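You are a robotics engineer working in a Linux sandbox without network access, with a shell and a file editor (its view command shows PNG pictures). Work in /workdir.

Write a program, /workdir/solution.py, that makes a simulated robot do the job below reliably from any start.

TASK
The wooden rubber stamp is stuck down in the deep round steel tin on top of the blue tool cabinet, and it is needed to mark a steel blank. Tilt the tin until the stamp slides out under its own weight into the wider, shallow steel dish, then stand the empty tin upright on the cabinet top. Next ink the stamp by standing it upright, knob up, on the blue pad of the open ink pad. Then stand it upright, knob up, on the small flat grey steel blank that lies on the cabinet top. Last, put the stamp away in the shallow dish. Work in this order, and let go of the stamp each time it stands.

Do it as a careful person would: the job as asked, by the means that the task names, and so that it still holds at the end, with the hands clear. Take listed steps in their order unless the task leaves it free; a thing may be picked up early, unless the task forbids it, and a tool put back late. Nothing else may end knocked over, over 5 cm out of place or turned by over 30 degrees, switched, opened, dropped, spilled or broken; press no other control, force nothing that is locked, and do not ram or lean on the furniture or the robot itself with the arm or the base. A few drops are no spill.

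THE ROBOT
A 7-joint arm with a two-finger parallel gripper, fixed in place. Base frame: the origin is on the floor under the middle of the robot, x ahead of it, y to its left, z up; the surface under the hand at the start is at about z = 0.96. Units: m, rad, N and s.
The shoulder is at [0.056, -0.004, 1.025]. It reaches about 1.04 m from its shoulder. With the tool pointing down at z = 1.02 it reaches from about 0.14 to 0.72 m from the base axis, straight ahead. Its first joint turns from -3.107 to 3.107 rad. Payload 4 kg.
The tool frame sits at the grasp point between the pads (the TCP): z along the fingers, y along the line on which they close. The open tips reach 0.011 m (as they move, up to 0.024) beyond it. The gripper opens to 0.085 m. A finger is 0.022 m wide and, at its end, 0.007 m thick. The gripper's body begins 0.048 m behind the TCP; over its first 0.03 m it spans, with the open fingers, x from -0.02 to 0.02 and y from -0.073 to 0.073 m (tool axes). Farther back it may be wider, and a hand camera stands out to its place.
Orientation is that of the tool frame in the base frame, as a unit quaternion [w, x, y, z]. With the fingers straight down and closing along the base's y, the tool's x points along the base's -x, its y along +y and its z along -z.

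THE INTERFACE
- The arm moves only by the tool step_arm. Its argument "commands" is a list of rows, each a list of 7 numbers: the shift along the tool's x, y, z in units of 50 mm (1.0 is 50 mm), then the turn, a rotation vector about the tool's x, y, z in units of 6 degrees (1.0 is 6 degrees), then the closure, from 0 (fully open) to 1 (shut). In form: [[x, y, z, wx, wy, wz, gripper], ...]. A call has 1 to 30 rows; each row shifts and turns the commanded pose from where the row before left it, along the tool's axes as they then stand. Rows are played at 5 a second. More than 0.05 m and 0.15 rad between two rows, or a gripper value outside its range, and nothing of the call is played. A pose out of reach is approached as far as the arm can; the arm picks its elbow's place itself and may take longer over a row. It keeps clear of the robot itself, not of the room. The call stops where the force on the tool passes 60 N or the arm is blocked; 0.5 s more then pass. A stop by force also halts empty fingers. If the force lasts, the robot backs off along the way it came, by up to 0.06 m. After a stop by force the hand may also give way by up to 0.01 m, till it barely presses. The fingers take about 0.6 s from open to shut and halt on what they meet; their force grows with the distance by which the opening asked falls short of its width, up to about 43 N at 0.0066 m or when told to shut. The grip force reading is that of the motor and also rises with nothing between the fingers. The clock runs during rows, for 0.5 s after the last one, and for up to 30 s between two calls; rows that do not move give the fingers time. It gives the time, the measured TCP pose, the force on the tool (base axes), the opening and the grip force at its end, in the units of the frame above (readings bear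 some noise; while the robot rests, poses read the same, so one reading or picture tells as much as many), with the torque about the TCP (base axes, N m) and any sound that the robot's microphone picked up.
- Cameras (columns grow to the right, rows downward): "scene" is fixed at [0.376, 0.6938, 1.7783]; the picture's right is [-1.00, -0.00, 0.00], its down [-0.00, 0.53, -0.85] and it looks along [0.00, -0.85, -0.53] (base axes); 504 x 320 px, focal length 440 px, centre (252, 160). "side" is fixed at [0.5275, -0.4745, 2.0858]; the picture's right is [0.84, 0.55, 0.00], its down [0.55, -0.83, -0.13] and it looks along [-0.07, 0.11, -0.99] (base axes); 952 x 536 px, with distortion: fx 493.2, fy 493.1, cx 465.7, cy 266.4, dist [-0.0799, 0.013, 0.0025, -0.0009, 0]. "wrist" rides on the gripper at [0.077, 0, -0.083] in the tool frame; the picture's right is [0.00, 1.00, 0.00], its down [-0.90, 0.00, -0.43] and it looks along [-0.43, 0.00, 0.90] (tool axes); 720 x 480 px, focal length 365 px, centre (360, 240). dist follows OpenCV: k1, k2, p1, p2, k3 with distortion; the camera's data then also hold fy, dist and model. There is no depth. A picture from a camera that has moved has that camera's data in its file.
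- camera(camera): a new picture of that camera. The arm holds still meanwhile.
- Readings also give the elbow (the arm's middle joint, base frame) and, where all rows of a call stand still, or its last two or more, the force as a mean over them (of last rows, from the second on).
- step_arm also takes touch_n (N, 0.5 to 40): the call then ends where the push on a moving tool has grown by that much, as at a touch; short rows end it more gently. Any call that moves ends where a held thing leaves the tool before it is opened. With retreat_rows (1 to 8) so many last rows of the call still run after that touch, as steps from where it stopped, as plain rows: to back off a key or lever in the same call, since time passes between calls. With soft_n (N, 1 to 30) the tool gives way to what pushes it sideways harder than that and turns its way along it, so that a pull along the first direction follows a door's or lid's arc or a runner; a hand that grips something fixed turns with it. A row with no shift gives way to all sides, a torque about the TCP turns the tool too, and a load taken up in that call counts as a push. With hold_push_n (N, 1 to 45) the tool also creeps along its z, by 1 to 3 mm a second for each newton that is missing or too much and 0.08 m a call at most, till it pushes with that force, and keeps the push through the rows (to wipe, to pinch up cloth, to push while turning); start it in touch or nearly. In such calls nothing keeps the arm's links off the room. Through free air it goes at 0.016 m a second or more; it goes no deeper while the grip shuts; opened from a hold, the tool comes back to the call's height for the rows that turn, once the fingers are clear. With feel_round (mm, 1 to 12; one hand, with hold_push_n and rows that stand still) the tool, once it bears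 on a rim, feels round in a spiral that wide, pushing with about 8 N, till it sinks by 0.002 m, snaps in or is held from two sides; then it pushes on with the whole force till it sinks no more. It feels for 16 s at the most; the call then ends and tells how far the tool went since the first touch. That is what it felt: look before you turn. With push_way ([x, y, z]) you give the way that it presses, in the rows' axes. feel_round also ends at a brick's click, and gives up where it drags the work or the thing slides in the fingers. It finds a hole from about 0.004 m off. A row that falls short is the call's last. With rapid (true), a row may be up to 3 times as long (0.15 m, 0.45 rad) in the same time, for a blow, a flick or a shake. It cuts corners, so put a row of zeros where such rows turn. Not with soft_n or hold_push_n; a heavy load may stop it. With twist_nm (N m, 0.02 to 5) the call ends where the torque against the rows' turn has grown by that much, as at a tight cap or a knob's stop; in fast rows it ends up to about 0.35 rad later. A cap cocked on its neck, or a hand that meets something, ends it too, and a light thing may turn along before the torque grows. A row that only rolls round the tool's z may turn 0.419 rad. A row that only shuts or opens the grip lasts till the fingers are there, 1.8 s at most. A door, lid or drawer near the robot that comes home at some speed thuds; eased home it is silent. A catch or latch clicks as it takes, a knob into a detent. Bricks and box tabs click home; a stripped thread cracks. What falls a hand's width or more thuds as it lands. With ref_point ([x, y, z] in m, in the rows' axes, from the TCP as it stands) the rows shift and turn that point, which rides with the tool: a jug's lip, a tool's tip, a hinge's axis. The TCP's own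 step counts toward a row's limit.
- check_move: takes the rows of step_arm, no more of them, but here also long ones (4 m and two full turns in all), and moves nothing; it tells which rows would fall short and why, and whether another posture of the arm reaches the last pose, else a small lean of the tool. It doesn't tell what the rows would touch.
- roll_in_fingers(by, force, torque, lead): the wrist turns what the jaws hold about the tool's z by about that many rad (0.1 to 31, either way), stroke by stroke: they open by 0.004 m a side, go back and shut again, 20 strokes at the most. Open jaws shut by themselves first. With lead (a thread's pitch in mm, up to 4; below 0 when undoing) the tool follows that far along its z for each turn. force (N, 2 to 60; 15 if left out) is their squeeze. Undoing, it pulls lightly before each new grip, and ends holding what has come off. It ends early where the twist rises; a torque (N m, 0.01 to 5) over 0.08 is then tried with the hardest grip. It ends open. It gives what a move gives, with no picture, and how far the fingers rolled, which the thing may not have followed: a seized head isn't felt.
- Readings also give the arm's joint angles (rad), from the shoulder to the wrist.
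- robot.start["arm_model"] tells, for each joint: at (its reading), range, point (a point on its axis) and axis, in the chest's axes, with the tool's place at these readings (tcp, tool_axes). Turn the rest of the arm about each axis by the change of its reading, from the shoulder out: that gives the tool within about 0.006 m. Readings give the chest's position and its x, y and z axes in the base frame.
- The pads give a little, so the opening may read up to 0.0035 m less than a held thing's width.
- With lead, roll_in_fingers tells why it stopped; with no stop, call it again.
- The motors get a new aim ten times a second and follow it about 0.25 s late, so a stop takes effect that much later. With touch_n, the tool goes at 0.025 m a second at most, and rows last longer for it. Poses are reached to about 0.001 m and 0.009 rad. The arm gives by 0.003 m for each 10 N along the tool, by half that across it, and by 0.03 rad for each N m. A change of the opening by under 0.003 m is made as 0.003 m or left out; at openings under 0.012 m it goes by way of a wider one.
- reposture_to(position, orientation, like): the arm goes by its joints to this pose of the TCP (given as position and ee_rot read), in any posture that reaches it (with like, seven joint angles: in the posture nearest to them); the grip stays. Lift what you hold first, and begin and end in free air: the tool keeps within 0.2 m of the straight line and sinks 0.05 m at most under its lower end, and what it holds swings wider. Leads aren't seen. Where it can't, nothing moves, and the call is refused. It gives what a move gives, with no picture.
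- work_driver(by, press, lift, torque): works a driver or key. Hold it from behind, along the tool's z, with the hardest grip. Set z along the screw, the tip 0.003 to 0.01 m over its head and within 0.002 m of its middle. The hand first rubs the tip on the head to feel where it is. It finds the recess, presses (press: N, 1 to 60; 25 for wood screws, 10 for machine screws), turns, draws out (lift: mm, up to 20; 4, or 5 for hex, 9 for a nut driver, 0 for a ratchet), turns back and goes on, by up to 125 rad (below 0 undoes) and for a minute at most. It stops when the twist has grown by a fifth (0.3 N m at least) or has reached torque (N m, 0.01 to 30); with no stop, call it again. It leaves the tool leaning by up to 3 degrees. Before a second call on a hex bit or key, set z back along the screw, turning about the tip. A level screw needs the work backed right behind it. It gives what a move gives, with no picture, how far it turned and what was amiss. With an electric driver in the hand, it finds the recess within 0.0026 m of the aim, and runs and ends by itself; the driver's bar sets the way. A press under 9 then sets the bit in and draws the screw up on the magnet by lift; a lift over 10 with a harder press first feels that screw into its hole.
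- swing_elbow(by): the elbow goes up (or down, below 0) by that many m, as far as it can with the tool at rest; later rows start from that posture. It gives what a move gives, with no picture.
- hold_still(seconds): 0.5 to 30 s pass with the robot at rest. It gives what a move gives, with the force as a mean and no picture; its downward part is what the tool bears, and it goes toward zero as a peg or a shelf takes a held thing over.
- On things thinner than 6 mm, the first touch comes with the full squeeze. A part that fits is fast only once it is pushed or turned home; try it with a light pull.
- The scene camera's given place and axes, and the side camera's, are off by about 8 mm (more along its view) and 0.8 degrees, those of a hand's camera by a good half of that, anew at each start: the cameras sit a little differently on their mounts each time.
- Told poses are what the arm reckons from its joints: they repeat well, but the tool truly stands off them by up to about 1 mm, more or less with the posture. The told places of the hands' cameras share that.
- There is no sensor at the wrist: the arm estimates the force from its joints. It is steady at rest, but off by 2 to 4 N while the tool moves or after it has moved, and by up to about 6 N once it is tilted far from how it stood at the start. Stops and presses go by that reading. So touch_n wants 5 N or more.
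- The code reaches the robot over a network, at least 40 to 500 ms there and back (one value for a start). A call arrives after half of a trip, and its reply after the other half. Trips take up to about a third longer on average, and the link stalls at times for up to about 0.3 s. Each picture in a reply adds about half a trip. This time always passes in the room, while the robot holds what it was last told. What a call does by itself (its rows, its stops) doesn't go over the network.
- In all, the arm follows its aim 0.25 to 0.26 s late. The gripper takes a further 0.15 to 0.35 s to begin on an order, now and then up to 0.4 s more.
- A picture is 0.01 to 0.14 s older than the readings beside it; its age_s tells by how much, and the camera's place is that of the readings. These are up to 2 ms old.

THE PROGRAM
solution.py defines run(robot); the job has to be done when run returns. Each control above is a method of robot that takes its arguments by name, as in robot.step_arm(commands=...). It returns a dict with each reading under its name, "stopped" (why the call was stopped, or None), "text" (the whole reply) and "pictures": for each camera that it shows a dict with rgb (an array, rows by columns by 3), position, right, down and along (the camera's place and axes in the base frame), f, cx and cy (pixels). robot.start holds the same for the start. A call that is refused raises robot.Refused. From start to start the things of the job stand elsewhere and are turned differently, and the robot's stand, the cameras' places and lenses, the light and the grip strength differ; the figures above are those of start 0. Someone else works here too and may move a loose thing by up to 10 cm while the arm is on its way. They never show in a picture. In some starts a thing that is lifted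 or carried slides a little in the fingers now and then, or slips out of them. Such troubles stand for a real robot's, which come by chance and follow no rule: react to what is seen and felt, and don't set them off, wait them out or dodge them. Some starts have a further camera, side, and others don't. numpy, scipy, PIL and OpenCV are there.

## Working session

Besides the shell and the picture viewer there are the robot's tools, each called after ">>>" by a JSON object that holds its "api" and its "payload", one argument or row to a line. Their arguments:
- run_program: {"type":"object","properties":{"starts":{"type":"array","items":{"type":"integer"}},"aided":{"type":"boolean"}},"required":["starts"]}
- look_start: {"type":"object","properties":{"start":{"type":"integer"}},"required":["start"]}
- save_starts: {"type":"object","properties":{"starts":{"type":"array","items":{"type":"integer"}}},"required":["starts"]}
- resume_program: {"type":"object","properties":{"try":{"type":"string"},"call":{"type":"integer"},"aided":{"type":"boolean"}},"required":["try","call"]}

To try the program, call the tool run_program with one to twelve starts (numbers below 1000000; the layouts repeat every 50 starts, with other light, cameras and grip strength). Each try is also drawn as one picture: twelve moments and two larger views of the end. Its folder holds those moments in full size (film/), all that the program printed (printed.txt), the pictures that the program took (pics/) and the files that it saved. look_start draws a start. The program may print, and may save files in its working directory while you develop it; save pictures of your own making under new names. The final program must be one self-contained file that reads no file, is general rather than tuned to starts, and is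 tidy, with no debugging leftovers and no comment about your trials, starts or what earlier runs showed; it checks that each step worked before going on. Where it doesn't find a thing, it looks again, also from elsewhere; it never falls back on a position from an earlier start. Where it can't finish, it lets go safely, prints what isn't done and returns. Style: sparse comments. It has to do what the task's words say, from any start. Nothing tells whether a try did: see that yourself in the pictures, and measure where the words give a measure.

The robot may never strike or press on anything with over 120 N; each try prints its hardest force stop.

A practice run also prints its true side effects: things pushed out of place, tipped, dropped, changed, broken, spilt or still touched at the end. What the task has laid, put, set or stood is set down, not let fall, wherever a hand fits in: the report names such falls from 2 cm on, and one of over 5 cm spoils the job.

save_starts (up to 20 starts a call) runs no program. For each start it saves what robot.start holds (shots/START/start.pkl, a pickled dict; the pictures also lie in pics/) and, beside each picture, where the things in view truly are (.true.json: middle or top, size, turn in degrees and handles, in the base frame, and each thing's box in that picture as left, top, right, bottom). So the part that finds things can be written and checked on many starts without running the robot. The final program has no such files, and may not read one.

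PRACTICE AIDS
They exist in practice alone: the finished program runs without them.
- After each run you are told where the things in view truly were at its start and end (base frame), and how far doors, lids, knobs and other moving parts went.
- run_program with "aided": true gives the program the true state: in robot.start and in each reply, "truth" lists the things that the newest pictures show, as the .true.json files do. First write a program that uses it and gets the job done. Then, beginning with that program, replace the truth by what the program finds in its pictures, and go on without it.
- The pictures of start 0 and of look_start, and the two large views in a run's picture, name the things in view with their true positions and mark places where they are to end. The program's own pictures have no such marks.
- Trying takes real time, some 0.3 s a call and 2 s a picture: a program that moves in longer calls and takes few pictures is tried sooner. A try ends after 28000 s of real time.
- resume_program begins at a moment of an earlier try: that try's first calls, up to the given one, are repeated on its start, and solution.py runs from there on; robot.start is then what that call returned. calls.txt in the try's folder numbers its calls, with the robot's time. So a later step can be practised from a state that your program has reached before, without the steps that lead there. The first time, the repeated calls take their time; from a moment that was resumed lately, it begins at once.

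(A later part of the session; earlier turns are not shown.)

```bash
cd /workdir; cat > tab.py <<'E'
import pickle,json,glob,os,sys
import numpy as np
def truth(n):
    T={}
    for f in glob.glob(f'shots/{n}/pics/*.true.json'):
        for t in json.load(open(f))['things']: T[t['name']]=t
    return T
if __name__=='__main__':
  for n in sorted(int(x) for x in os.listdir('shots')):
    s=pickle.load(open(f'shots/{n}/start.pkl','rb'))
    T=truth(n)
    g=lambda k: T[k].get('centre',T[k].get('top'))[:2] if k in T else None
    d=np.array(g('steel parts dish'))-g('scrap tin')
    print(n,np.round(s['position'][:2],2),len(s['pictures']),'cab',g('tool cabinet top'),T['tool cabinet top']['yaw'],'tin',g('scrap tin'),'dish',g('steel parts dish'),'%.3f %d'%(np.hypot(*d),np.degrees(np.arctan2(d[1],d[0]))),'pad',g('ink pad'),'bl',g('short steel blank'),[k for k in T if k not in('tool cabinet top','scrap tin','steel parts dish','ink pad','short steel blank','rubber stamp','top tool cabinet drawer')], len({str(T[k]['size']) for k in T if 'size' in T[k]}&{'[0.11, 0.11, 0.075]','[0.15, 0.146, 0.042]','[0.062, 0.032, 0.078]','[0.11, 0.144, 0.016]','[0.1, 0.05, 0.008]'}))
E
python3 tab.py
```

```text
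0 [ 0.24 -0.29] 3 cab [0.476, -0.42] -90.0 tin [0.55, -0.268] dish [0.509, -0.46] 0.196 -102 pad [0.348, -0.536] bl [0.38, -0.257] [] 5
1 [ 0.36 -0.09] 3 cab [0.526, -0.32] -90.0 tin [0.6, -0.1] dish [0.59, -0.25] 0.150 -93 pad [0.436, -0.559] bl [0.422, -0.195] [] 5
2 [ 0.31 -0.21] 3 cab [0.476, -0.37] -90.0 tin [0.55, -0.175] dish [0.499, -0.332] 0.165 -107 pad [0.401, -0.544] bl [0.347, -0.343] [] 5
3 [ 0.33 -0.19] 3 cab [0.526, -0.37] -90.0 tin [0.6, -0.215] dish [0.59, -0.365] 0.150 -93 pad [0.497, -0.572] bl [0.36, -0.131] [] 5
4 [ 0.36 -0.1 ] 3 cab [0.476, -0.37] -90.0 tin [0.55, -0.116] dish [0.505, -0.299] 0.188 -103 pad [0.34, -0.404] bl [0.314, -0.098] [] 5
5 [ 0.37 -0.07] 3 cab [0.526, -0.42] -90.0 tin [0.6, -0.247] dish [0.566, -0.437] 0.193 -100 pad [0.387, -0.383] bl [0.422, -0.233] [] 5
6 [ 0.34 -0.15] 3 cab [0.526, -0.02] -90.0 tin [0.6, 0.15] dish [0.625, -0.022] 0.174 -81 pad [0.436, -0.248] bl [0.359, -0.014] ['masking tape'] 5
7 [ 0.14 -0.35] 3 cab [0.476, -0.42] -90.0 tin [0.55, -0.157] dish [0.508, -0.317] 0.165 -104 pad [0.417, -0.56] bl [0.352, -0.33] [] 5
8 [ 0.35 -0.15] 3 cab [0.476, -0.37] -90.0 tin [0.55, -0.189] dish [0.6, -0.384] 0.201 -75 pad [0.396, -0.515] bl [0.373, -0.34] [] 5
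9 [ 0.19 -0.32] 3 cab [0.526, -0.37] -90.0 tin [0.6, -0.215] dish [0.529, -0.39] 0.189 -112 pad [0.397, -0.583] bl [0.386, -0.294] [] 5
10 [ 0.31 -0.21] 3 cab [0.476, -0.42] -90.0 tin [0.55, -0.153] dish [0.589, -0.339] 0.190 -78 pad [0.331, -0.431] bl [0.309, -0.278] [] 5
11 [ 0.35 -0.14] 3 cab [0.476, -0.32] -90.0 tin [0.55, -0.185] dish [0.586, -0.36] 0.179 -78 pad [0.367, -0.502] bl [0.294, -0.098] [] 5
12 [ 0.25 -0.28] 3 cab [0.476, -0.42] -90.0 tin [0.55, -0.198] dish [0.58, -0.354] 0.159 -79 pad [0.433, -0.594] bl [0.427, -0.307] [] 5
13 [ 0.14 -0.35] 3 cab [0.526, -0.37] -90.0 tin [0.6, -0.226] dish [0.594, -0.399] 0.173 -91 pad [0.384, -0.495] bl [0.362, -0.149] [] 5
14 [ 0.38 -0.02] 3 cab [0.476, -0.42] -90.0 tin [0.578, -0.31] dish [0.58, -0.49] 0.180 -89 pad [0.372, -0.445] bl [0.32, -0.185] [] 5
15 [ 0.26 -0.27] 3 cab [0.526, -0.37] -90.0 tin [0.6, -0.213] dish [0.617, -0.389] 0.177 -84 pad [0.427, -0.549] bl [0.415, -0.296] [] 5
16 [ 0.37 -0.07] 3 cab [0.526, -0.37] -90.0 tin [0.6, -0.116] dish [0.615, -0.295] 0.180 -85 pad [0.433, -0.606] bl [0.441, -0.27] [] 5
17 [ 0.38 -0.02] 3 cab [0.476, -0.37] -90.0 tin [0.55, -0.118] dish [0.592, -0.29] 0.177 -76 pad [0.42, -0.549] bl [0.36, -0.27] [] 5
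18 [ 0.15 -0.35] 3 cab [0.476, -0.42] -90.0 tin [0.55, -0.146] dish [0.411, -0.395] 0.285 -119 pad [0.403, -0.638] bl [0.419, -0.219] [] 5
19 [0.37 0.04] 3 cab [0.476, -0.37] -90.0 tin [0.55, -0.29] dish [0.54, -0.44] 0.150 -93 pad [0.365, -0.608] bl [0.321, -0.139] [] 5
20 [ 0.2  -0.32] 3 cab [0.476, -0.32] -90.0 tin [0.55, -0.146] dish [0.54, -0.336] 0.190 -93 pad [0.348, -0.429] bl [0.408, -0.044] [] 5
21 [0.4  0.22] 3 cab [0.598, 0.146] -45.0 tin [0.539, 0.309] dish [0.668, 0.183] 0.180 -44 pad [0.69, -0.042] bl [0.366, 0.26] [] 5
22 [ 0.14 -0.35] 3 cab [0.476, -0.42] -90.0 tin [0.55, -0.153] dish [0.54, -0.303] 0.150 -93 pad [0.365, -0.453] bl [0.354, -0.213] [] 5
23 [0.37 0.08] 3 cab [0.526, -0.37] -90.0 tin [0.6, -0.187] dish [0.65, -0.361] 0.181 -73 pad [0.411, -0.319] bl [0.375, -0.15] [] 5
24 [ 0.37 -0.07] 3 cab [0.476, -0.37] -90.0 tin [0.55, -0.095] dish [0.523, -0.257] 0.164 -99 pad [0.445, -0.529] bl [0.324, -0.27] [] 5
25 [ 0.37 -0.05] 3 cab [0.476, -0.37] -90.0 tin [0.55, -0.119] dish [0.525, -0.294] 0.177 -98 pad [0.477, -0.482] bl [0.425, -0.099] [] 5
26 [ 0.19 -0.33] 3 cab [0.476, -0.37] -90.0 tin [0.55, -0.219] dish [0.624, -0.402] 0.197 -67 pad [0.359, -0.549] bl [0.372, -0.269] [] 5
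27 [ 0.35 -0.13] 3 cab [0.476, -0.37] -90.0 tin [0.55, -0.129] dish [0.528, -0.311] 0.183 -96 pad [0.34, -0.548] bl [0.326, -0.105] [] 5
28 [0.37 0.07] 3 cab [0.526, -0.37] -90.0 tin [0.6, -0.122] dish [0.625, -0.306] 0.186 -82 pad [0.434, -0.563] bl [0.475, -0.154] [] 5
29 [ 0.38 -0.02] 3 cab [0.476, -0.37] -90.0 tin [0.55, -0.142] dish [0.52, -0.335] 0.195 -98 pad [0.425, -0.576] bl [0.35, -0.313] [] 5
30 [ 0.25 -0.28] 3 cab [0.476, -0.37] -90.0 tin [0.55, -0.157] dish [0.565, -0.338] 0.182 -85 pad [0.393, -0.513] bl [0.372, -0.349] [] 5
31 [0.36 0.11] 3 cab [0.476, -0.32] -90.0 tin [0.55, -0.115] dish [0.515, -0.276] 0.165 -102 pad [0.341, -0.272] bl [0.304, -0.12] [] 5
32 [ 0.19 -0.33] 3 cab [0.476, -0.42] -90.0 tin [0.55, -0.172] dish [0.54, -0.322] 0.150 -93 pad [0.351, -0.584] bl [0.39, -0.237] [] 5
33 [ 0.16 -0.34] 3 cab [0.526, -0.37] -90.0 tin [0.6, -0.193] dish [0.59, -0.343] 0.150 -93 pad [0.414, -0.411] bl [0.43, -0.239] [] 5
34 [ 0.34 -0.15] 3 cab [0.476, -0.32] -90.0 tin [0.55, -0.092] dish [0.391, -0.279] 0.245 -130 pad [0.425, -0.483] bl [0.382, -0.105] [] 5
35 [0.37 0.09] 3 cab [0.476, -0.32] -90.0 tin [0.55, -0.084] dish [0.461, -0.232] 0.173 -121 pad [0.383, -0.409] bl [0.371, -0.074] [] 5
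36 [ 0.09 -0.36] 3 cab [0.476, -0.37] -90.0 tin [0.55, -0.154] dish [0.486, -0.313] 0.171 -111 pad [0.373, -0.6] bl [0.428, -0.145] [] 5
37 [ 0.36 -0.1 ] 3 cab [0.526, -0.42] -90.0 tin [0.6, -0.234] dish [0.539, -0.389] 0.167 -111 pad [0.45, -0.665] bl [0.473, -0.191] [] 5
38 [ 0.37 -0.09] 3 cab [0.476, -0.32] -90.0 tin [0.55, -0.121] dish [0.374, -0.308] 0.257 -133 pad [0.345, -0.507] bl [0.423, -0.104] [] 5
39 [ 0.36 -0.11] 3 cab [0.476, -0.42] -90.0 tin [0.55, -0.155] dish [0.552, -0.341] 0.186 -89 pad [0.457, -0.618] bl [0.415, -0.253] [] 5
40 [ 0.36 -0.09] 3 cab [0.476, -0.42] -90.0 tin [0.55, -0.275] dish [0.567, -0.446] 0.172 -84 pad [0.354, -0.551] bl [0.371, -0.171] [] 5
41 [0.37 0.04] 3 cab [0.526, 0.08] -90.0 tin [0.6, 0.228] dish [0.477, 0.065] 0.204 -127 pad [0.47, -0.145] bl [0.356, 0.197] ['masking tape'] 5
42 [ 0.32 -0.2 ] 3 cab [0.526, -0.37] -90.0 tin [0.6, -0.143] dish [0.655, -0.303] 0.169 -71 pad [0.438, -0.478] bl [0.391, -0.191] [] 5
43 [ 0.37 -0.06] 3 cab [0.476, -0.37] -90.0 tin [0.55, -0.14] dish [0.514, -0.312] 0.176 -101 pad [0.433, -0.522] bl [0.339, -0.13] [] 5
44 [ 0.36 -0.12] 3 cab [0.526, -0.42] -90.0 tin [0.6, -0.211] dish [0.606, -0.374] 0.163 -87 pad [0.421, -0.547] bl [0.344, -0.326] [] 5
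45 [ 0.36 -0.1 ] 3 cab [0.526, -0.42] -90.0 tin [0.6, -0.28] dish [0.547, -0.464] 0.191 -106 pad [0.503, -0.665] bl [0.359, -0.337] [] 5
46 [0.37 0.05] 3 cab [0.476, -0.32] -90.0 tin [0.55, -0.09] dish [0.54, -0.24] 0.150 -93 pad [0.398, -0.517] bl [0.35, -0.302] [] 5
47 [0.37 0.03] 3 cab [0.526, -0.42] -90.0 tin [0.6, -0.184] dish [0.569, -0.365] 0.184 -99 pad [0.427, -0.57] bl [0.386, -0.297] [] 5
48 [ 0.33 -0.18] 3 cab [0.216, -0.598] -135.0 tin [0.463, -0.457] dish [0.299, -0.504] 0.171 -164 pad [0.129, -0.586] bl [0.33, -0.283] [] 5
49 [ 0.27 -0.26] 3 cab [0.476, -0.37] -90.0 tin [0.55, -0.205] dish [0.63, -0.363] 0.177 -63 pad [0.4, -0.492] bl [0.367, -0.245] [] 5
```

```bash
cd /workdir; cat > mont.py <<'E'
import sys,cv2,numpy as np
def mont(files,out,cols,scale=1.0,labels=None):
    ims=[]
    for i,f in enumerate(files):
        im=cv2.imread(f) if isinstance(f,str) else f
        im=cv2.resize(im,None,fx=scale,fy=scale,interpolation=cv2.INTER_AREA if scale<1 else cv2.INTER_CUBIC)
        if labels: cv2.putText(im,str(labels[i]),(5,18),0,0.6,(0,255,255),2)
        ims.append(im)
    h=max(i.shape[0] for i in ims);w=max(i.shape[1] for i in ims)
    rows=(len(ims)+cols-1)//cols
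    M=np.zeros((rows*h,cols*w,3),np.uint8)
    for i,im in enumerate(ims):
        M[i//cols*h:i//cols*h+im.shape[0],i%cols*w:i%cols*w+im.shape[1]]=im
    cv2.imwrite(out,M)
E
mkdir -p v; python3 -c "
from mont import *
ns=[1,2,3,6,7,14,18,21,34,41,48,45]
mont([f'shots/{n}/pics/000_wrist.png' for n in ns],'v/a.png',3,0.75,ns)
mont([f'shots/{n}/pics/000_scene.png' for n in ns],'v/b.png',3,1,ns)
mont([f'shots/{n}/pics/000_side.png' for n in ns],'v/c.png',3,0.55,ns)
"
```

```text
(no output)
```

View /workdir/v/a.png

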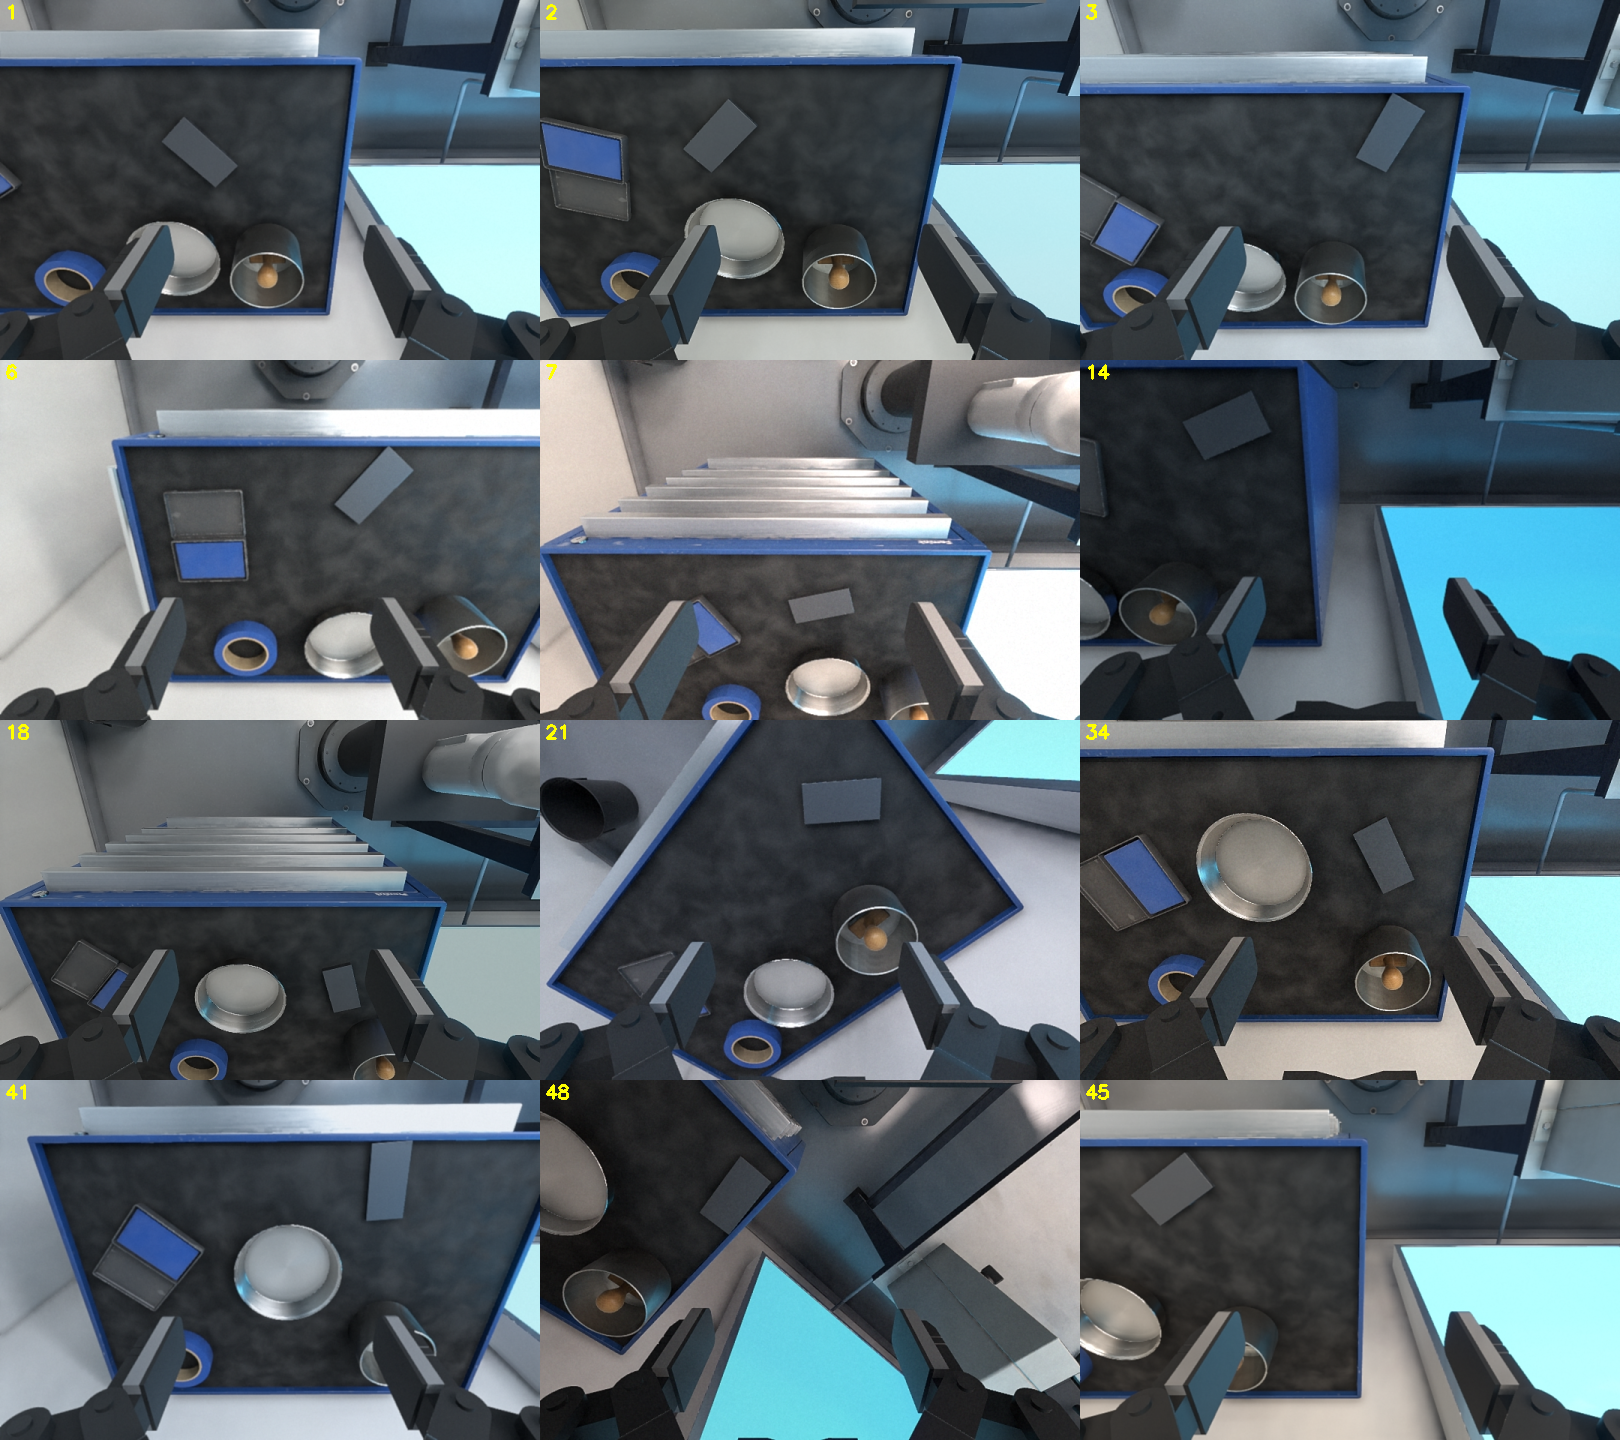

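View /workdir/v/b.png

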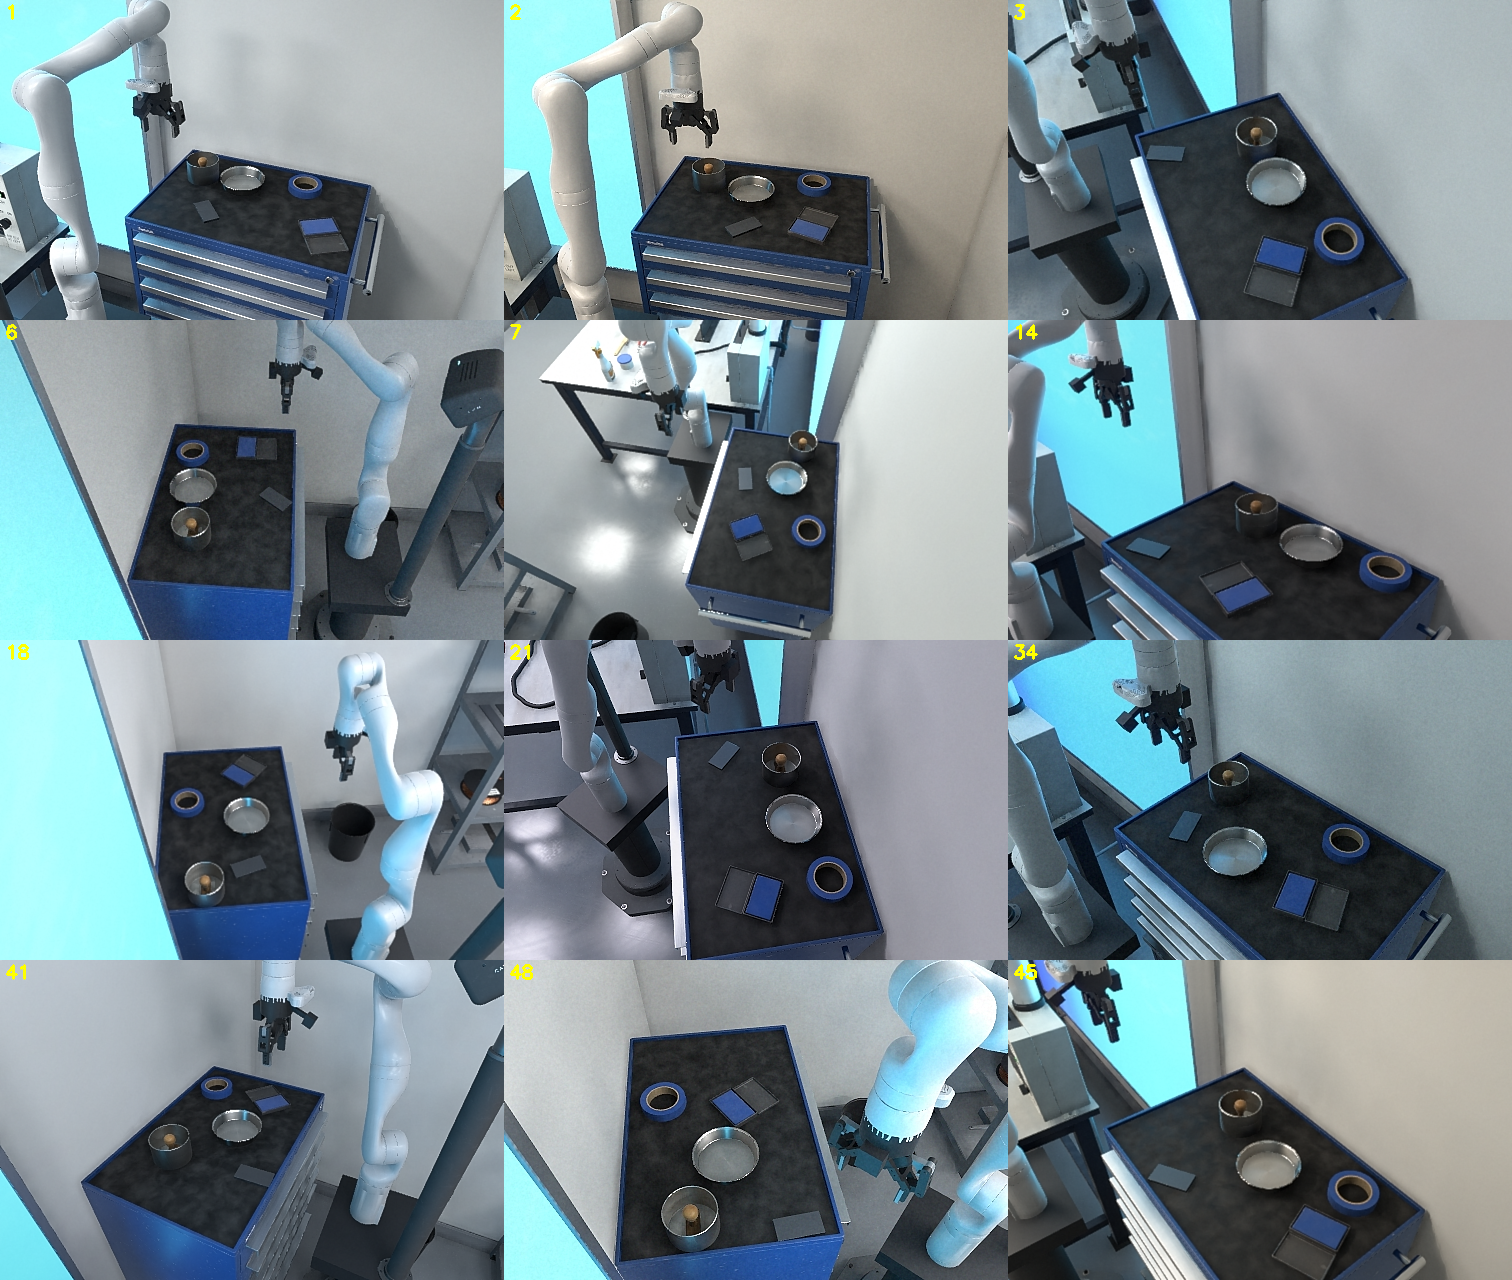

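```bash
cd /workdir; python3 -c "
from mont import *
import pickle
def proj(p,P):
    d=np.array(P)-p['position']; return np.array([d@p['right'],d@p['down']])/(d@p['along'])*p['f']+[p['cx'],p['cy']]
ims=[];L=[]
for n in range(50):
    s=pickle.load(open(f'shots/{n}/start.pkl','rb'))
    for c in ('scene','side'):
        p=s[c] if c in s else s['pictures'][c]
        P=np.array(s['position'])+[0,0,0.09]
        u=proj(p,P); d=(P-p['position'])@p['along']
        r=int(0.16*p['f']/d)
        h,w=p['rgb'].shape[:2]
        if u[0]>r and u[1]>r and u[0]<w-r and u[1]<h-r:
            L.append((p['f']/d,n,c,np.round(p['along'],2),cv2.resize(p['rgb'][int(u[1])-r:int(u[1])+r,int(u[0])-r:int(u[0])+r,::-1],(380,380),interpolation=cv2.INTER_CUBIC)))
L.sort(key=lambda x:-x[0])
for l in L[:12]: print(l[:4])
mont([l[4] for l in L[:12]],'v/a.png',4,1,[str(l[1])+l[2] for l in L[:12]])
for n in range(0,50,3):
    s=pickle.load(open(f'shots/{n}/start.pkl','rb'))
    print(n,[(c,np.round(p['position'],2).tolist(),p['f'],p['rgb'].shape[:2], 'dist' in p) for c,p in s['pictures'].items()])
"
```

```text
(np.float64(949.6400490416689), 40, 'side', array([ 0.24, -0.06, -0.97]))
(np.float64(934.0871911756235), 2, 'side', array([ 0.23,  0.06, -0.97]))
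(np.float64(931.6556684188122), 21, 'side', array([ 0.18, -0.22, -0.96]))
(np.float64(924.3102439624512), 49, 'side', array([-0.03, -0.04, -1.  ]))
(np.float64(906.8272427623106), 35, 'side', array([ 0.25, -0.03, -0.97]))
(np.float64(905.0319897819586), 12, 'side', array([-0.14, -0.29, -0.95]))
(np.float64(903.7649427198301), 11, 'side', array([-0.2 , -0.05, -0.98]))
(np.float64(893.9604329131084), 48, 'side', array([ 0.2 , -0.08, -0.98]))
(np.float64(891.3903703257428), 41, 'side', array([-0.07, -0.26, -0.96]))
(np.float64(887.6407827635692), 29, 'side', array([ 0.28,  0.06, -0.96]))
(np.float64(866.9871948562044), 9, 'side', array([-0.02, -0.18, -0.98]))
(np.float64(858.1740868294363), 47, 'side', array([ 0.2 ,  0.06, -0.98]))
0 [('scene', [0.38, 0.69, 1.78], 439.6, (320, 504), False), ('wrist', [0.17, -0.29, 1.34], 365.0, (480, 720), False), ('side', [0.53, -0.47, 2.09], 493.2, (536, 952), True)]
3 [('scene', [0.29, -0.95, 1.86], 428.4, (320, 504), False), ('wrist', [0.25, -0.19, 1.34], 365.0, (480, 720), False), ('side', [0.62, -0.49, 2.07], 533.2, (536, 952), True)]
6 [('scene', [0.37, 0.91, 2.04], 439.6, (320, 504), False), ('wrist', [0.27, -0.15, 1.34], 365.0, (480, 720), False), ('side', [0.45, -0.13, 2.09], 588.7, (536, 952), True)]
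9 [('scene', [0.4, 0.67, 1.91], 439.6, (320, 504), False), ('wrist', [0.12, -0.32, 1.34], 365.0, (480, 720), False), ('side', [0.43, -0.17, 2.07], 650.9, (536, 952), True)]
12 [('scene', [0.34, -0.99, 1.88], 381.8, (320, 504), False), ('wrist', [0.17, -0.28, 1.34], 365.0, (480, 720), False), ('side', [0.58, -0.1, 2.04], 683.4, (536, 952), True)]
15 [('scene', [0.32, 0.42, 1.61], 349.7, (320, 504), False), ('wrist', [0.19, -0.27, 1.34], 365.0, (480, 720), False), ('side', [0.57, 0.13, 2.33], 683.4, (536, 952), True)]
18 [('scene', [0.47, 0.52, 2.12], 439.6, (320, 504), False), ('wrist', [0.07, -0.35, 1.34], 365.0, (480, 720), False), ('side', [0.19, -0.18, 2.08], 679.2, (536, 952), True)]
21 [('scene', [0.89, -0.3, 1.92], 391.5, (320, 504), False), ('wrist', [0.33, 0.22, 1.34], 365.0, (480, 720), False), ('side', [0.35, 0.33, 2.04], 651.3, (536, 952), True)]
24 [('scene', [-0.26, -0.7, 2.2], 439.6, (320, 504), False), ('wrist', [0.29, -0.07, 1.34], 365.0, (480, 720), False), ('side', [0.34, -0.47, 2.1], 683.4, (536, 952), True)]
27 [('scene', [-0.12, -0.75, 1.85], 425.8, (320, 504), False), ('wrist', [0.28, -0.13, 1.34], 365.0, (480, 720), False), ('side', [0.45, -0.58, 2.09], 494.2, (536, 952), True)]
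30 [('scene', [-0.26, -0.78, 1.62], 439.6, (320, 504), False), ('wrist', [0.17, -0.28, 1.34], 365.0, (480, 720), False), ('side', [0.58, -0.33, 2.08], 677.6, (536, 952), True)]
33 [('scene', [0.2, -0.95, 1.86], 439.6, (320, 504), False), ('wrist', [0.08, -0.34, 1.34], 365.0, (480, 720), False), ('side', [0.37, -0.39, 2.1], 683.4, (536, 952), True)]
36 [('scene', [0.47, 0.36, 1.77], 409.6, (320, 504), False), ('wrist', [0.01, -0.36, 1.34], 365.0, (480, 720), False), ('side', [0.5, -0.17, 2.09], 630.0, (536, 952), True)]
39 [('scene', [0.51, -1.0, 1.88], 328.1, (320, 504), False), ('wrist', [0.28, -0.11, 1.34], 365.0, (480, 720), False), ('side', [0.42, -0.28, 2.11], 683.4, (536, 952), True)]
42 [('scene', [-0.51, -0.87, 1.78], 439.6, (320, 504), False), ('wrist', [0.24, -0.2, 1.34], 365.0, (480, 720), False), ('side', [0.55, -0.52, 2.08], 503.0, (536, 952), True)]
45 [('scene', [0.1, -1.0, 1.76], 439.6, (320, 504), False), ('wrist', [0.28, -0.1, 1.34], 365.0, (480, 720), False), ('side', [0.4, -0.32, 2.08], 597.6, (536, 952), True)]
48 [('scene', [0.71, -0.11, 1.82], 439.6, (320, 504), False), ('wrist', [0.25, -0.18, 1.34], 365.0, (480, 720), False), ('side', [0.03, -0.43, 2.08], 682.6, (536, 952), True)]
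```

View /workdir/v/a.png

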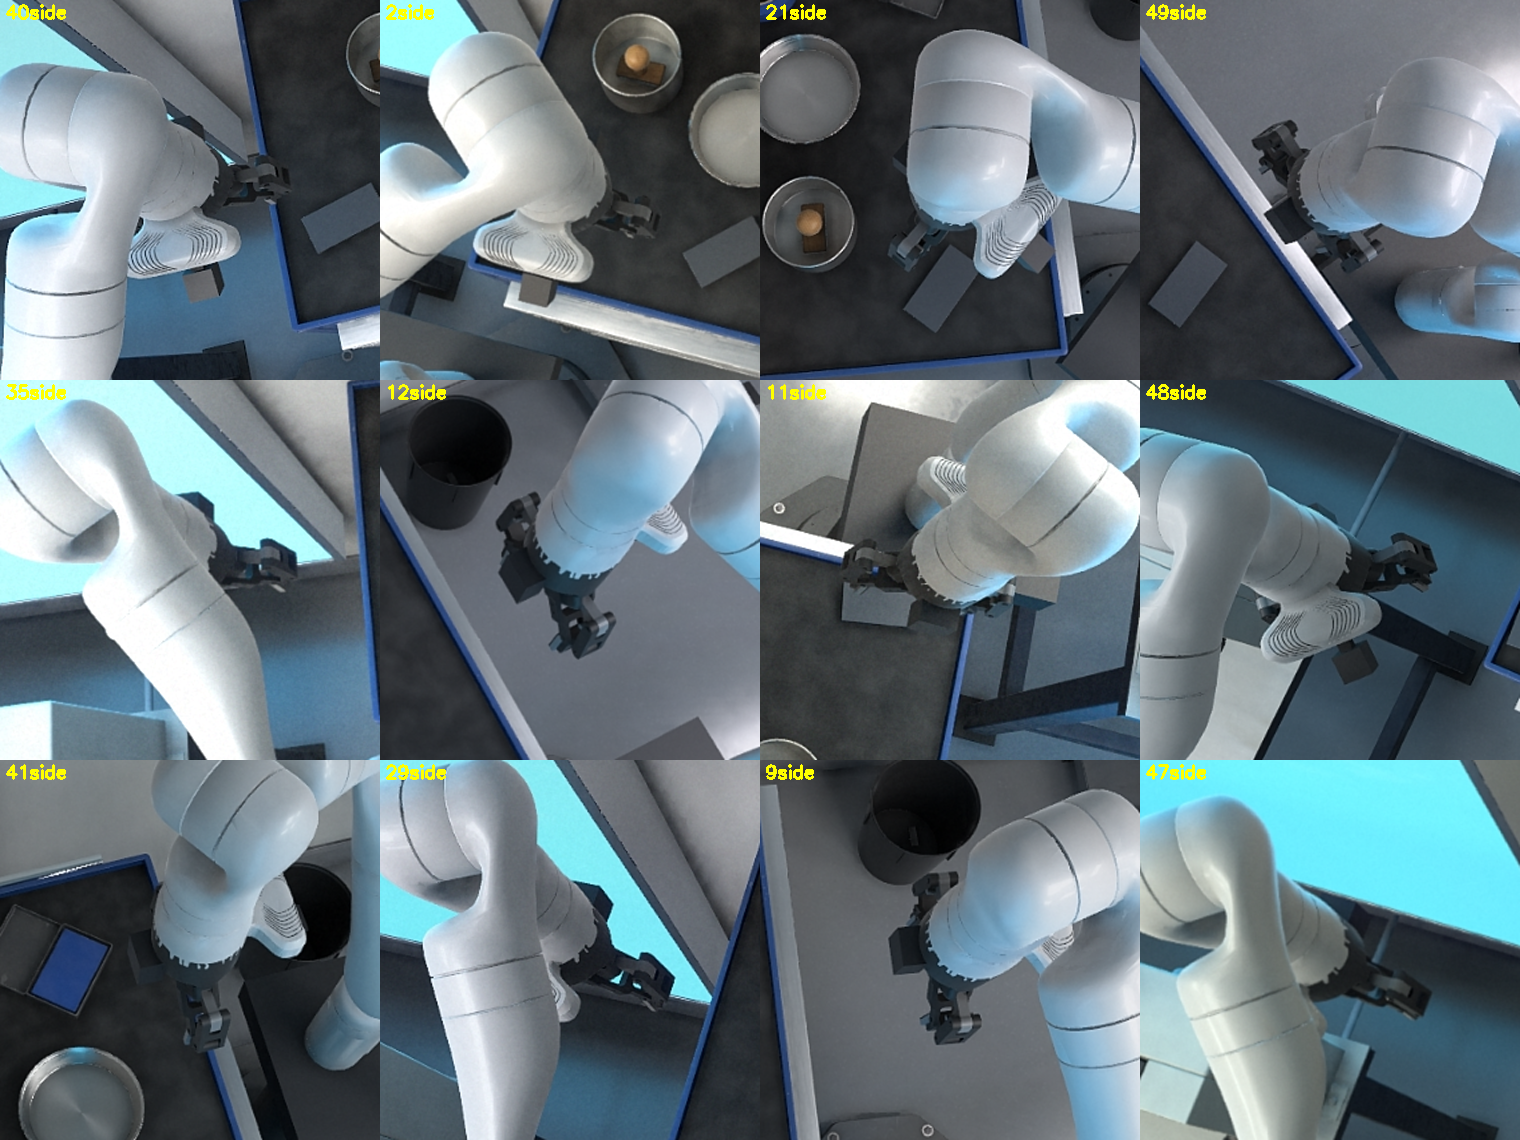

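```bash
cd /workdir; cat > explib.py <<'E'
import numpy as np, pickle, time
from scipy.spatial.transform import Rotation as Rot
def qR(q): return Rot.from_quat([q[1],q[2],q[3],q[0]]).as_matrix()
def Rq(R):
    q=Rot.from_matrix(R).as_quat(); return [q[3],q[0],q[1],q[2]]
def rv(v): return Rot.from_rotvec(v).as_matrix()
def Rz(a): return rv([0,0,a])
def tool(yaw,lean=0.0):
    x=np.array([np.cos(yaw),np.sin(yaw),0]); z=np.array([0,0,-1.]); y=np.cross(z,x)
    return np.c_[x,y,z]@rv([0,lean,0])
class Arm:
    def __init__(s,robot):
        s.r=robot; s.last=robot.start; s.g=0.0; s.log=[]
    @property
    def p(s): return np.array(s.last['position'])
    @property
    def R(s): return qR(s.last['ee_rot'])
    def rows(s,poses,v=0.03,w=0.12):
        p,R=s.p,s.R; out=[]
        for p1,R1 in poses:
            d=Rot.from_matrix(R.T@R1).as_rotvec()
            n=max(1,int(np.ceil(max(np.linalg.norm(p1-p)/v,np.linalg.norm(d)/w))))
            dp=(p1-p)/n
            for i in range(n):
                out.append(list(R.T@dp/0.05)+list(d/n/np.radians(6))+[s.g]); R=R@rv(d/n)
            p=np.array(p1)
        return [[float(x) for x in r] for r in out]
    def go(s,poses,v=0.03,w=0.12,**k):
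        rows=s.rows(poses,v,w)
        for i in range(0,len(rows),30):
            s.last=s.r.step_arm(commands=rows[i:i+30],**k)
            if s.last['stopped']: print('STOP',s.last['stopped']); break
        print('t',s.last['t'],'err',np.round(s.p-poses[-1][0],4),np.round(Rot.from_matrix(s.R.T@poses[-1][1]).as_rotvec(),3),'q',s.last['joint angles'],'F',s.last['contact_force'],s.last['ft_torque'],'w',s.last['width'])
        return s.last
    def grip(s,g,n=1):
        s.g=g; s.last=s.r.step_arm(commands=[[0,0,0,0,0,0,g]]*n); print('grip',g,s.last['width'],s.last['grip_force'],s.last['t']); return s.last
    def cam(s,c='wrist'):
        r=s.r.camera(camera=c); s.log.append(dict(r)); return r
    def save(s): pickle.dump(s.log,open('log.pkl','wb'))
E
cat explib.py > solution.py; cat >> solution.py <<'E'
def run(robot):
    a=Arm(robot)
    T={t['name']:t for t in robot.start['truth']}
    tin=np.array(T['scrap tin']['centre']); dish=np.array(T['steel parts dish']['centre'])
    r=a.go([(np.array([0.42,-0.35,1.3]),tool(np.pi))]); print(r['text']); print(list(r), list(r.get('pictures',{})))
    r=a.cam(); print(r['text'], list(r))
    for g in (0.25,0.5,0.75,1.0):
        a.grip(g); a.cam()
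    a.grip(0)
    print(robot.check_move(commands=a.rows([(np.array([0.5,-0.35,1.3]),tool(np.pi-2.9))],1,1)))
    print(robot.check_move(commands=a.rows([(np.array([0.5,-0.35,1.3]),tool(np.pi+2.9))],1,1)))
    print(robot.check_move(commands=a.rows([(np.array([0.9,-0.35,1.3]),tool(np.pi))],0.1,1)))
    a.go([(np.r_[tin[:2],1.1],tool(np.pi))]); a.cam(); a.cam('scene')
    a.go([(np.r_[tin[:2]+[0.0,0.0],1.1],tool(np.pi*0.5))]); a.cam(); a.cam('scene')
    a.go([(np.r_[tin[:2]+[-0.07,0.0],1.1],tool(0,0.43))]); a.cam(); a.cam('scene')
    a.go([(np.r_[dish[:2]+[-0.07,0.0],1.1],tool(-0.5,0.43))]); a.cam(); a.cam('scene')
    a.save()
E
```

```text
(no output)
```

>>> {"api": "run_program", "payload": {
  "starts": [2],
  "aided": true
}}

```text
start 2: the program ran to its end; ended at 29 s after 26 calls; force stops 0; side effects: none; picture: runs/004_start2/film.png
truly, at the start (base frame, m): scrap tin middle [0.55, -0.175, 0.997], turned -90.0 degrees; steel parts dish middle [0.499, -0.332, 0.981], turned 86.0 degrees; tool cabinet top top [0.476, -0.37, 0.96], turned -90.0 degrees; rubber stamp middle [0.55, -0.175, 1.003], turned -90.0 degrees; ink pad middle [0.401, -0.544, 0.968], turned -105.0 degrees; short steel blank middle [0.347, -0.343, 0.964], turned -47.0 degrees; top tool cabinet drawer middle [0.377, -0.37, 0.872], slid to 0.0 (shut 0.0, open 0.375)
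truly, at the end (base frame, m): scrap tin middle [0.55, -0.175, 0.997], turned -90.0 degrees; steel parts dish middle [0.499, -0.332, 0.981], turned 86.0 degrees; tool cabinet top top [0.476, -0.37, 0.96], turned -90.0 degrees; rubber stamp middle [0.55, -0.175, 1.003], turned -90.0 degrees; ink pad middle [0.401, -0.544, 0.968], turned -105.0 degrees; short steel blank middle [0.347, -0.343, 0.964], turned -47.0 degrees; top tool cabinet drawer middle [0.377, -0.37, 0.872], slid to 0.0 (shut 0.0, open 0.375); masking tape middle [0.61, -0.525, 0.972], turned -90.0 degrees; second tool cabinet drawer middle [0.377, -0.37, 0.779], slid to 0.0 (shut 0.0, open 0.375)
truly, parts that move: top tool cabinet drawer slides from 0 (shut) to 375 (open) mm: 0 at the start, 0 to 0 on the way, 0 at the end; second tool cabinet drawer slides from 0 (shut) to 375 (open) mm: 0 at the start, 0 to 0 on the way, 0 at the end
], 'yaw': -105.0, 'tilt': 0, 'foot_top_z': [0.96, 0.976]}, {'name': 'short steel blank', 'centre': [0.347, -0.343, 0.964], 'size': [0.1, 0.05, 0.008], 'yaw': -47.0, 'tilt': 0, 'foot_top_z': [0.96, 0.968]}, {'name': 'top tool cabinet drawer', 'centre': [0.377, -0.37, 0.872], 'handles': [[0.214, -0.37, 0.912]], 'moves': 'slides', 'axis': [-1.0, 0.0, 0.0], 'now': 0.0, 'shut_open': [0.0, 0.375]}], 'pictures': {}}
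{'stopped': None, 'text': 'would fall short: row 1, 2, 3, 4, 5, 6 (row 1: joint 6 at its end (1 is at the shoulder); short by 0.082 m and 0.0 rad; no clear posture reaches the last pose from here)', 'would fall short': 'row 1, 2, 3, 4, 5, 6 (row 1: joint 6 at its end (1 is at the shoulder); short by 0.082 m and 0.0 rad; no clear posture reaches the last pose from here)', 'truth': [{'name': 'scrap tin', 'centre': [0.55, -0.175, 0.997], 'size': [0.11, 0.11, 0.075], 'yaw': -90.0, 'tilt': 0, 'foot_top_z': [0.96, 1.035]}, {'name': 'steel parts dish', 'centre': [0.499, -0.332, 0.981], 'size': [0.15, 0.146, 0.042], 'yaw': 86.0, 'tilt': 0, 'foot_top_z': [0.96, 1.002]}, {'name': 'tool cabinet top', 'top': [0.476, -0.37, 0.96], 'size': [0.656, 0.436], 'yaw': -90.0}, {'name': 'rubber stamp', 'centre': [0.55, -0.175, 1.003], 'size': [0.062, 0.032, 0.078], 'yaw': -90.0, 'tilt': 0, 'foot_top_z': [0.964, 1.042], 'handles': [[0.55, -0.175, 1.025]]}, {'name': 'ink pad', 'centre': [0.401, -0.544, 0.968], 'size': [0.11, 0.144, 0.016], 'yaw': -105.0, 'tilt': 0, 'foot_top_z': [0.96, 0.976]}, {'name': 'short steel blank', 'centre': [0.347, -0.343, 0.964], 'size': [0.1, 0.05, 0.008], 'yaw': -47.0, 'tilt': 0, 'foot_top_z': [0.96, 0.968]}, {'name': 'top tool cabinet drawer', 'centre': [0.377, -0.37, 0.872], 'handles': [[0.214, -0.37, 0.912]], 'moves': 'slides', 'axis': [-1.0, 0.0, 0.0], 'now': 0.0, 'shut_open': [0.0, 0.375]}], 'pictures': {}}
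t 18.1 err [ 0.0003 -0.0004  0.0002] [-0.    -0.002  0.   ] q [-0.387, 0.518, -0.084, 0.993, 0.044, 1.634, -2.824] F [-0.1, -1.3, -0.9] [0.2, 0.06, -0.05] w 0.0848
t 22.7 err [-0.001   0.     -0.0012] [0.007 0.01  0.624] q [0.23, 0.946, 1.829, 1.054, -1.096, 2.049, -3.061] F [0.0, -0.6, -0.5] [0.07, 0.03, -0.06] w 0.0848
t 25.1 err [ 0.067  -0.0012 -0.0015] [-0.447  0.237  2.152] q [0.234, 0.942, 1.831, 1.072, -1.096, 2.04, -3.058] F [0.4, -1.0, 0.0] [0.16, 0.07, -0.09] w 0.0848
t 27.7 err [ 0.1162  0.1559 -0.0018] [-0.552  0.126  2.621] q [0.236, 0.942, 1.834, 1.077, -1.093, 2.04, -3.067] F [1.0, -0.6, -0.4] [0.1, 0.15, -0.07] w 0.0848
```

```bash
cd /workdir; ls runs/004_start2 runs/004_start2/pics; cut -c1-420 runs/004_start2/printed.txt | head -48; cat runs/004_start2/calls.txt | cut -c1-150 | head -8
```

```text
runs/004_start2:
calls.txt
film
film.png
log.pkl
pics
printed.txt
solution.py

runs/004_start2/pics:
000_scene.json
000_scene.png
000_side.json
000_side.png
000_wrist.json
000_wrist.png
002_wrist.json
002_wrist.png
004_wrist.json
004_wrist.png
007_wrist.json
007_wrist.png
009_wrist.json
009_wrist.png
011_wrist.json
011_wrist.png
018_wrist.json
018_wrist.png
019_scene.json
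019_scene.png
021_wrist.json
021_wrist.png
022_scene.json
022_scene.png
024_wrist.json
024_wrist.png
025_scene.json
025_scene.png
027_wrist.json
027_wrist.png
028_scene.json
028_scene.png
t 1.8 err [-0.0719  0.09   -0.0324] [ 0.002 -0.     0.   ] q [-0.74, 0.265, -0.003, 0.822, 0.0, 2.056, -2.403] F [0.7, -1.1, -0.6] [0.1, 0.15, -0.13] w 0.0853
t: 1.8
position: [0.3481, -0.26, 1.2676]
ee_rot: [0.0, 0.0, 1.0, 0.001]
contact_force: [0.7, -1.1, -0.6]
ft_torque: [0.1, 0.15, -0.13]
width: 0.0853
grip_force: 0.0
joint angles: [-0.74, 0.265, -0.003, 0.822, 0.0, 2.056, -2.403]
elbow: [0.138, -0.078, 1.4309]
out of reach, approached as far as the arm can: row 3 (row 3: joint 6 at its end (1 is at the shoulder); short by 0.016 m and 0.0 rad)
joints allow a turn about the tool's z of: [0.698, -5.411]
chest position: [0.0, -0.0, 1.0249]
chest axes: [[1.0, 0.0, 0.0], [0.0, 1.0, 0.0], [0.0, 0.0, 1.0]]
['stopped', 'text', 't', 'position', 'ee_rot', 'contact_force', 'ft_torque', 'width', 'grip_force', 'joint angles', 'elbow', 'out of reach, approached as far as the arm can', "joints allow a turn about the tool's z of", 'chest position', 'chest axes', 'truth', 'pictures'] []
taken ['stopped', 'text', 'taken', 'truth', 'pictures']
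grip 0.25 0.064 0.0 4.2
grip 0.5 0.0421 0.2 6.6
grip 0.75 0.0213 0.1 8.9
grip 1.0 0.0 30.8 11.1
grip 0 0.0848 0.1 13.7
{'stopped': None, 'text': 'would fall short: row 1, 2, 3 (row 1: joint 6 at its end (1 is at the shoulder); short by 0.052 m and 0.838 rad; no clear posture reaches the last pose from here; it does with the tool turned by [-0.279, -0.454, 0.0] rad about the base axes)', 'would fall short': 'row 1, 2, 3 (row 1: joint 6 at its end (1 is at the shoulder); short by 0.052 m and 0.838 rad; no clear posture reaches the last
{'stopped': None, 'text': 'would fall short: row 1, 2, 3 (row 1: joint 6 at its end (1 is at the shoulder); short by 0.052 m and 0.838 rad; no clear posture reaches the last pose from here)', 'would fall short': 'row 1, 2, 3 (row 1: joint 6 at its end (1 is at the shoulder); short by 0.052 m and 0.838 rad; no clear posture reaches the last pose from here)', 'truth': [{'name': 'scrap tin', 'centre': [0.55, -0.175, 0.9
{'stopped': None, 'text': 'would fall short: row 1, 2, 3, 4, 5, 6 (row 1: joint 6 at its end (1 is at the shoulder); short by 0.082 m and 0.0 rad; no clear posture reaches the last pose from here)', 'would fall short': 'row 1, 2, 3, 4, 5, 6 (row 1: joint 6 at its end (1 is at the shoulder); short by 0.082 m and 0.0 rad; no clear posture reaches the last pose from here)', 'truth': [{'name': 'scrap tin', 'centre': [0.5
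t 18.1 err [ 0.0003 -0.0004  0.0002] [-0.    -0.002  0.   ] q [-0.387, 0.518, -0.084, 0.993, 0.044, 1.634, -2.824] F [-0.1, -1.3, -0.9] [0.2, 0.06, -0.05] w 0.0848
t 22.7 err [-0.001   0.     -0.0012] [0.007 0.01  0.624] q [0.23, 0.946, 1.829, 1.054, -1.096, 2.049, -3.061] F [0.0, -0.6, -0.5] [0.07, 0.03, -0.06] w 0.0848
t 25.1 err [ 0.067  -0.0012 -0.0015] [-0.447  0.237  2.152] q [0.234, 0.942, 1.831, 1.072, -1.096, 2.04, -3.058] F [0.4, -1.0, 0.0] [0.16, 0.07, -0.09] w 0.0848
t 27.7 err [ 0.1162  0.1559 -0.0018] [-0.552  0.126  2.621] q [0.236, 0.942, 1.834, 1.077, -1.093, 2.04, -3.067] F [1.0, -0.6, -0.4] [0.1, 0.15, -0.07] w 0.0848
1 1.8 s step_arm
2 2.2 s camera
3 4.2 s step_arm
4 4.7 s camera
5 6.6 s step_arm
6 7.1 s camera
7 8.9 s step_arm
8 9.3 s camera
```

```bash
cd /workdir; python3 -c "
from mont import *
d='runs/004_start2/pics/'
mont([d+f for f in ['002_wrist.png','007_wrist.png','011_wrist.png','018_wrist.png']],'v/a.png',2,1)
"
```

```text
(no output)
```

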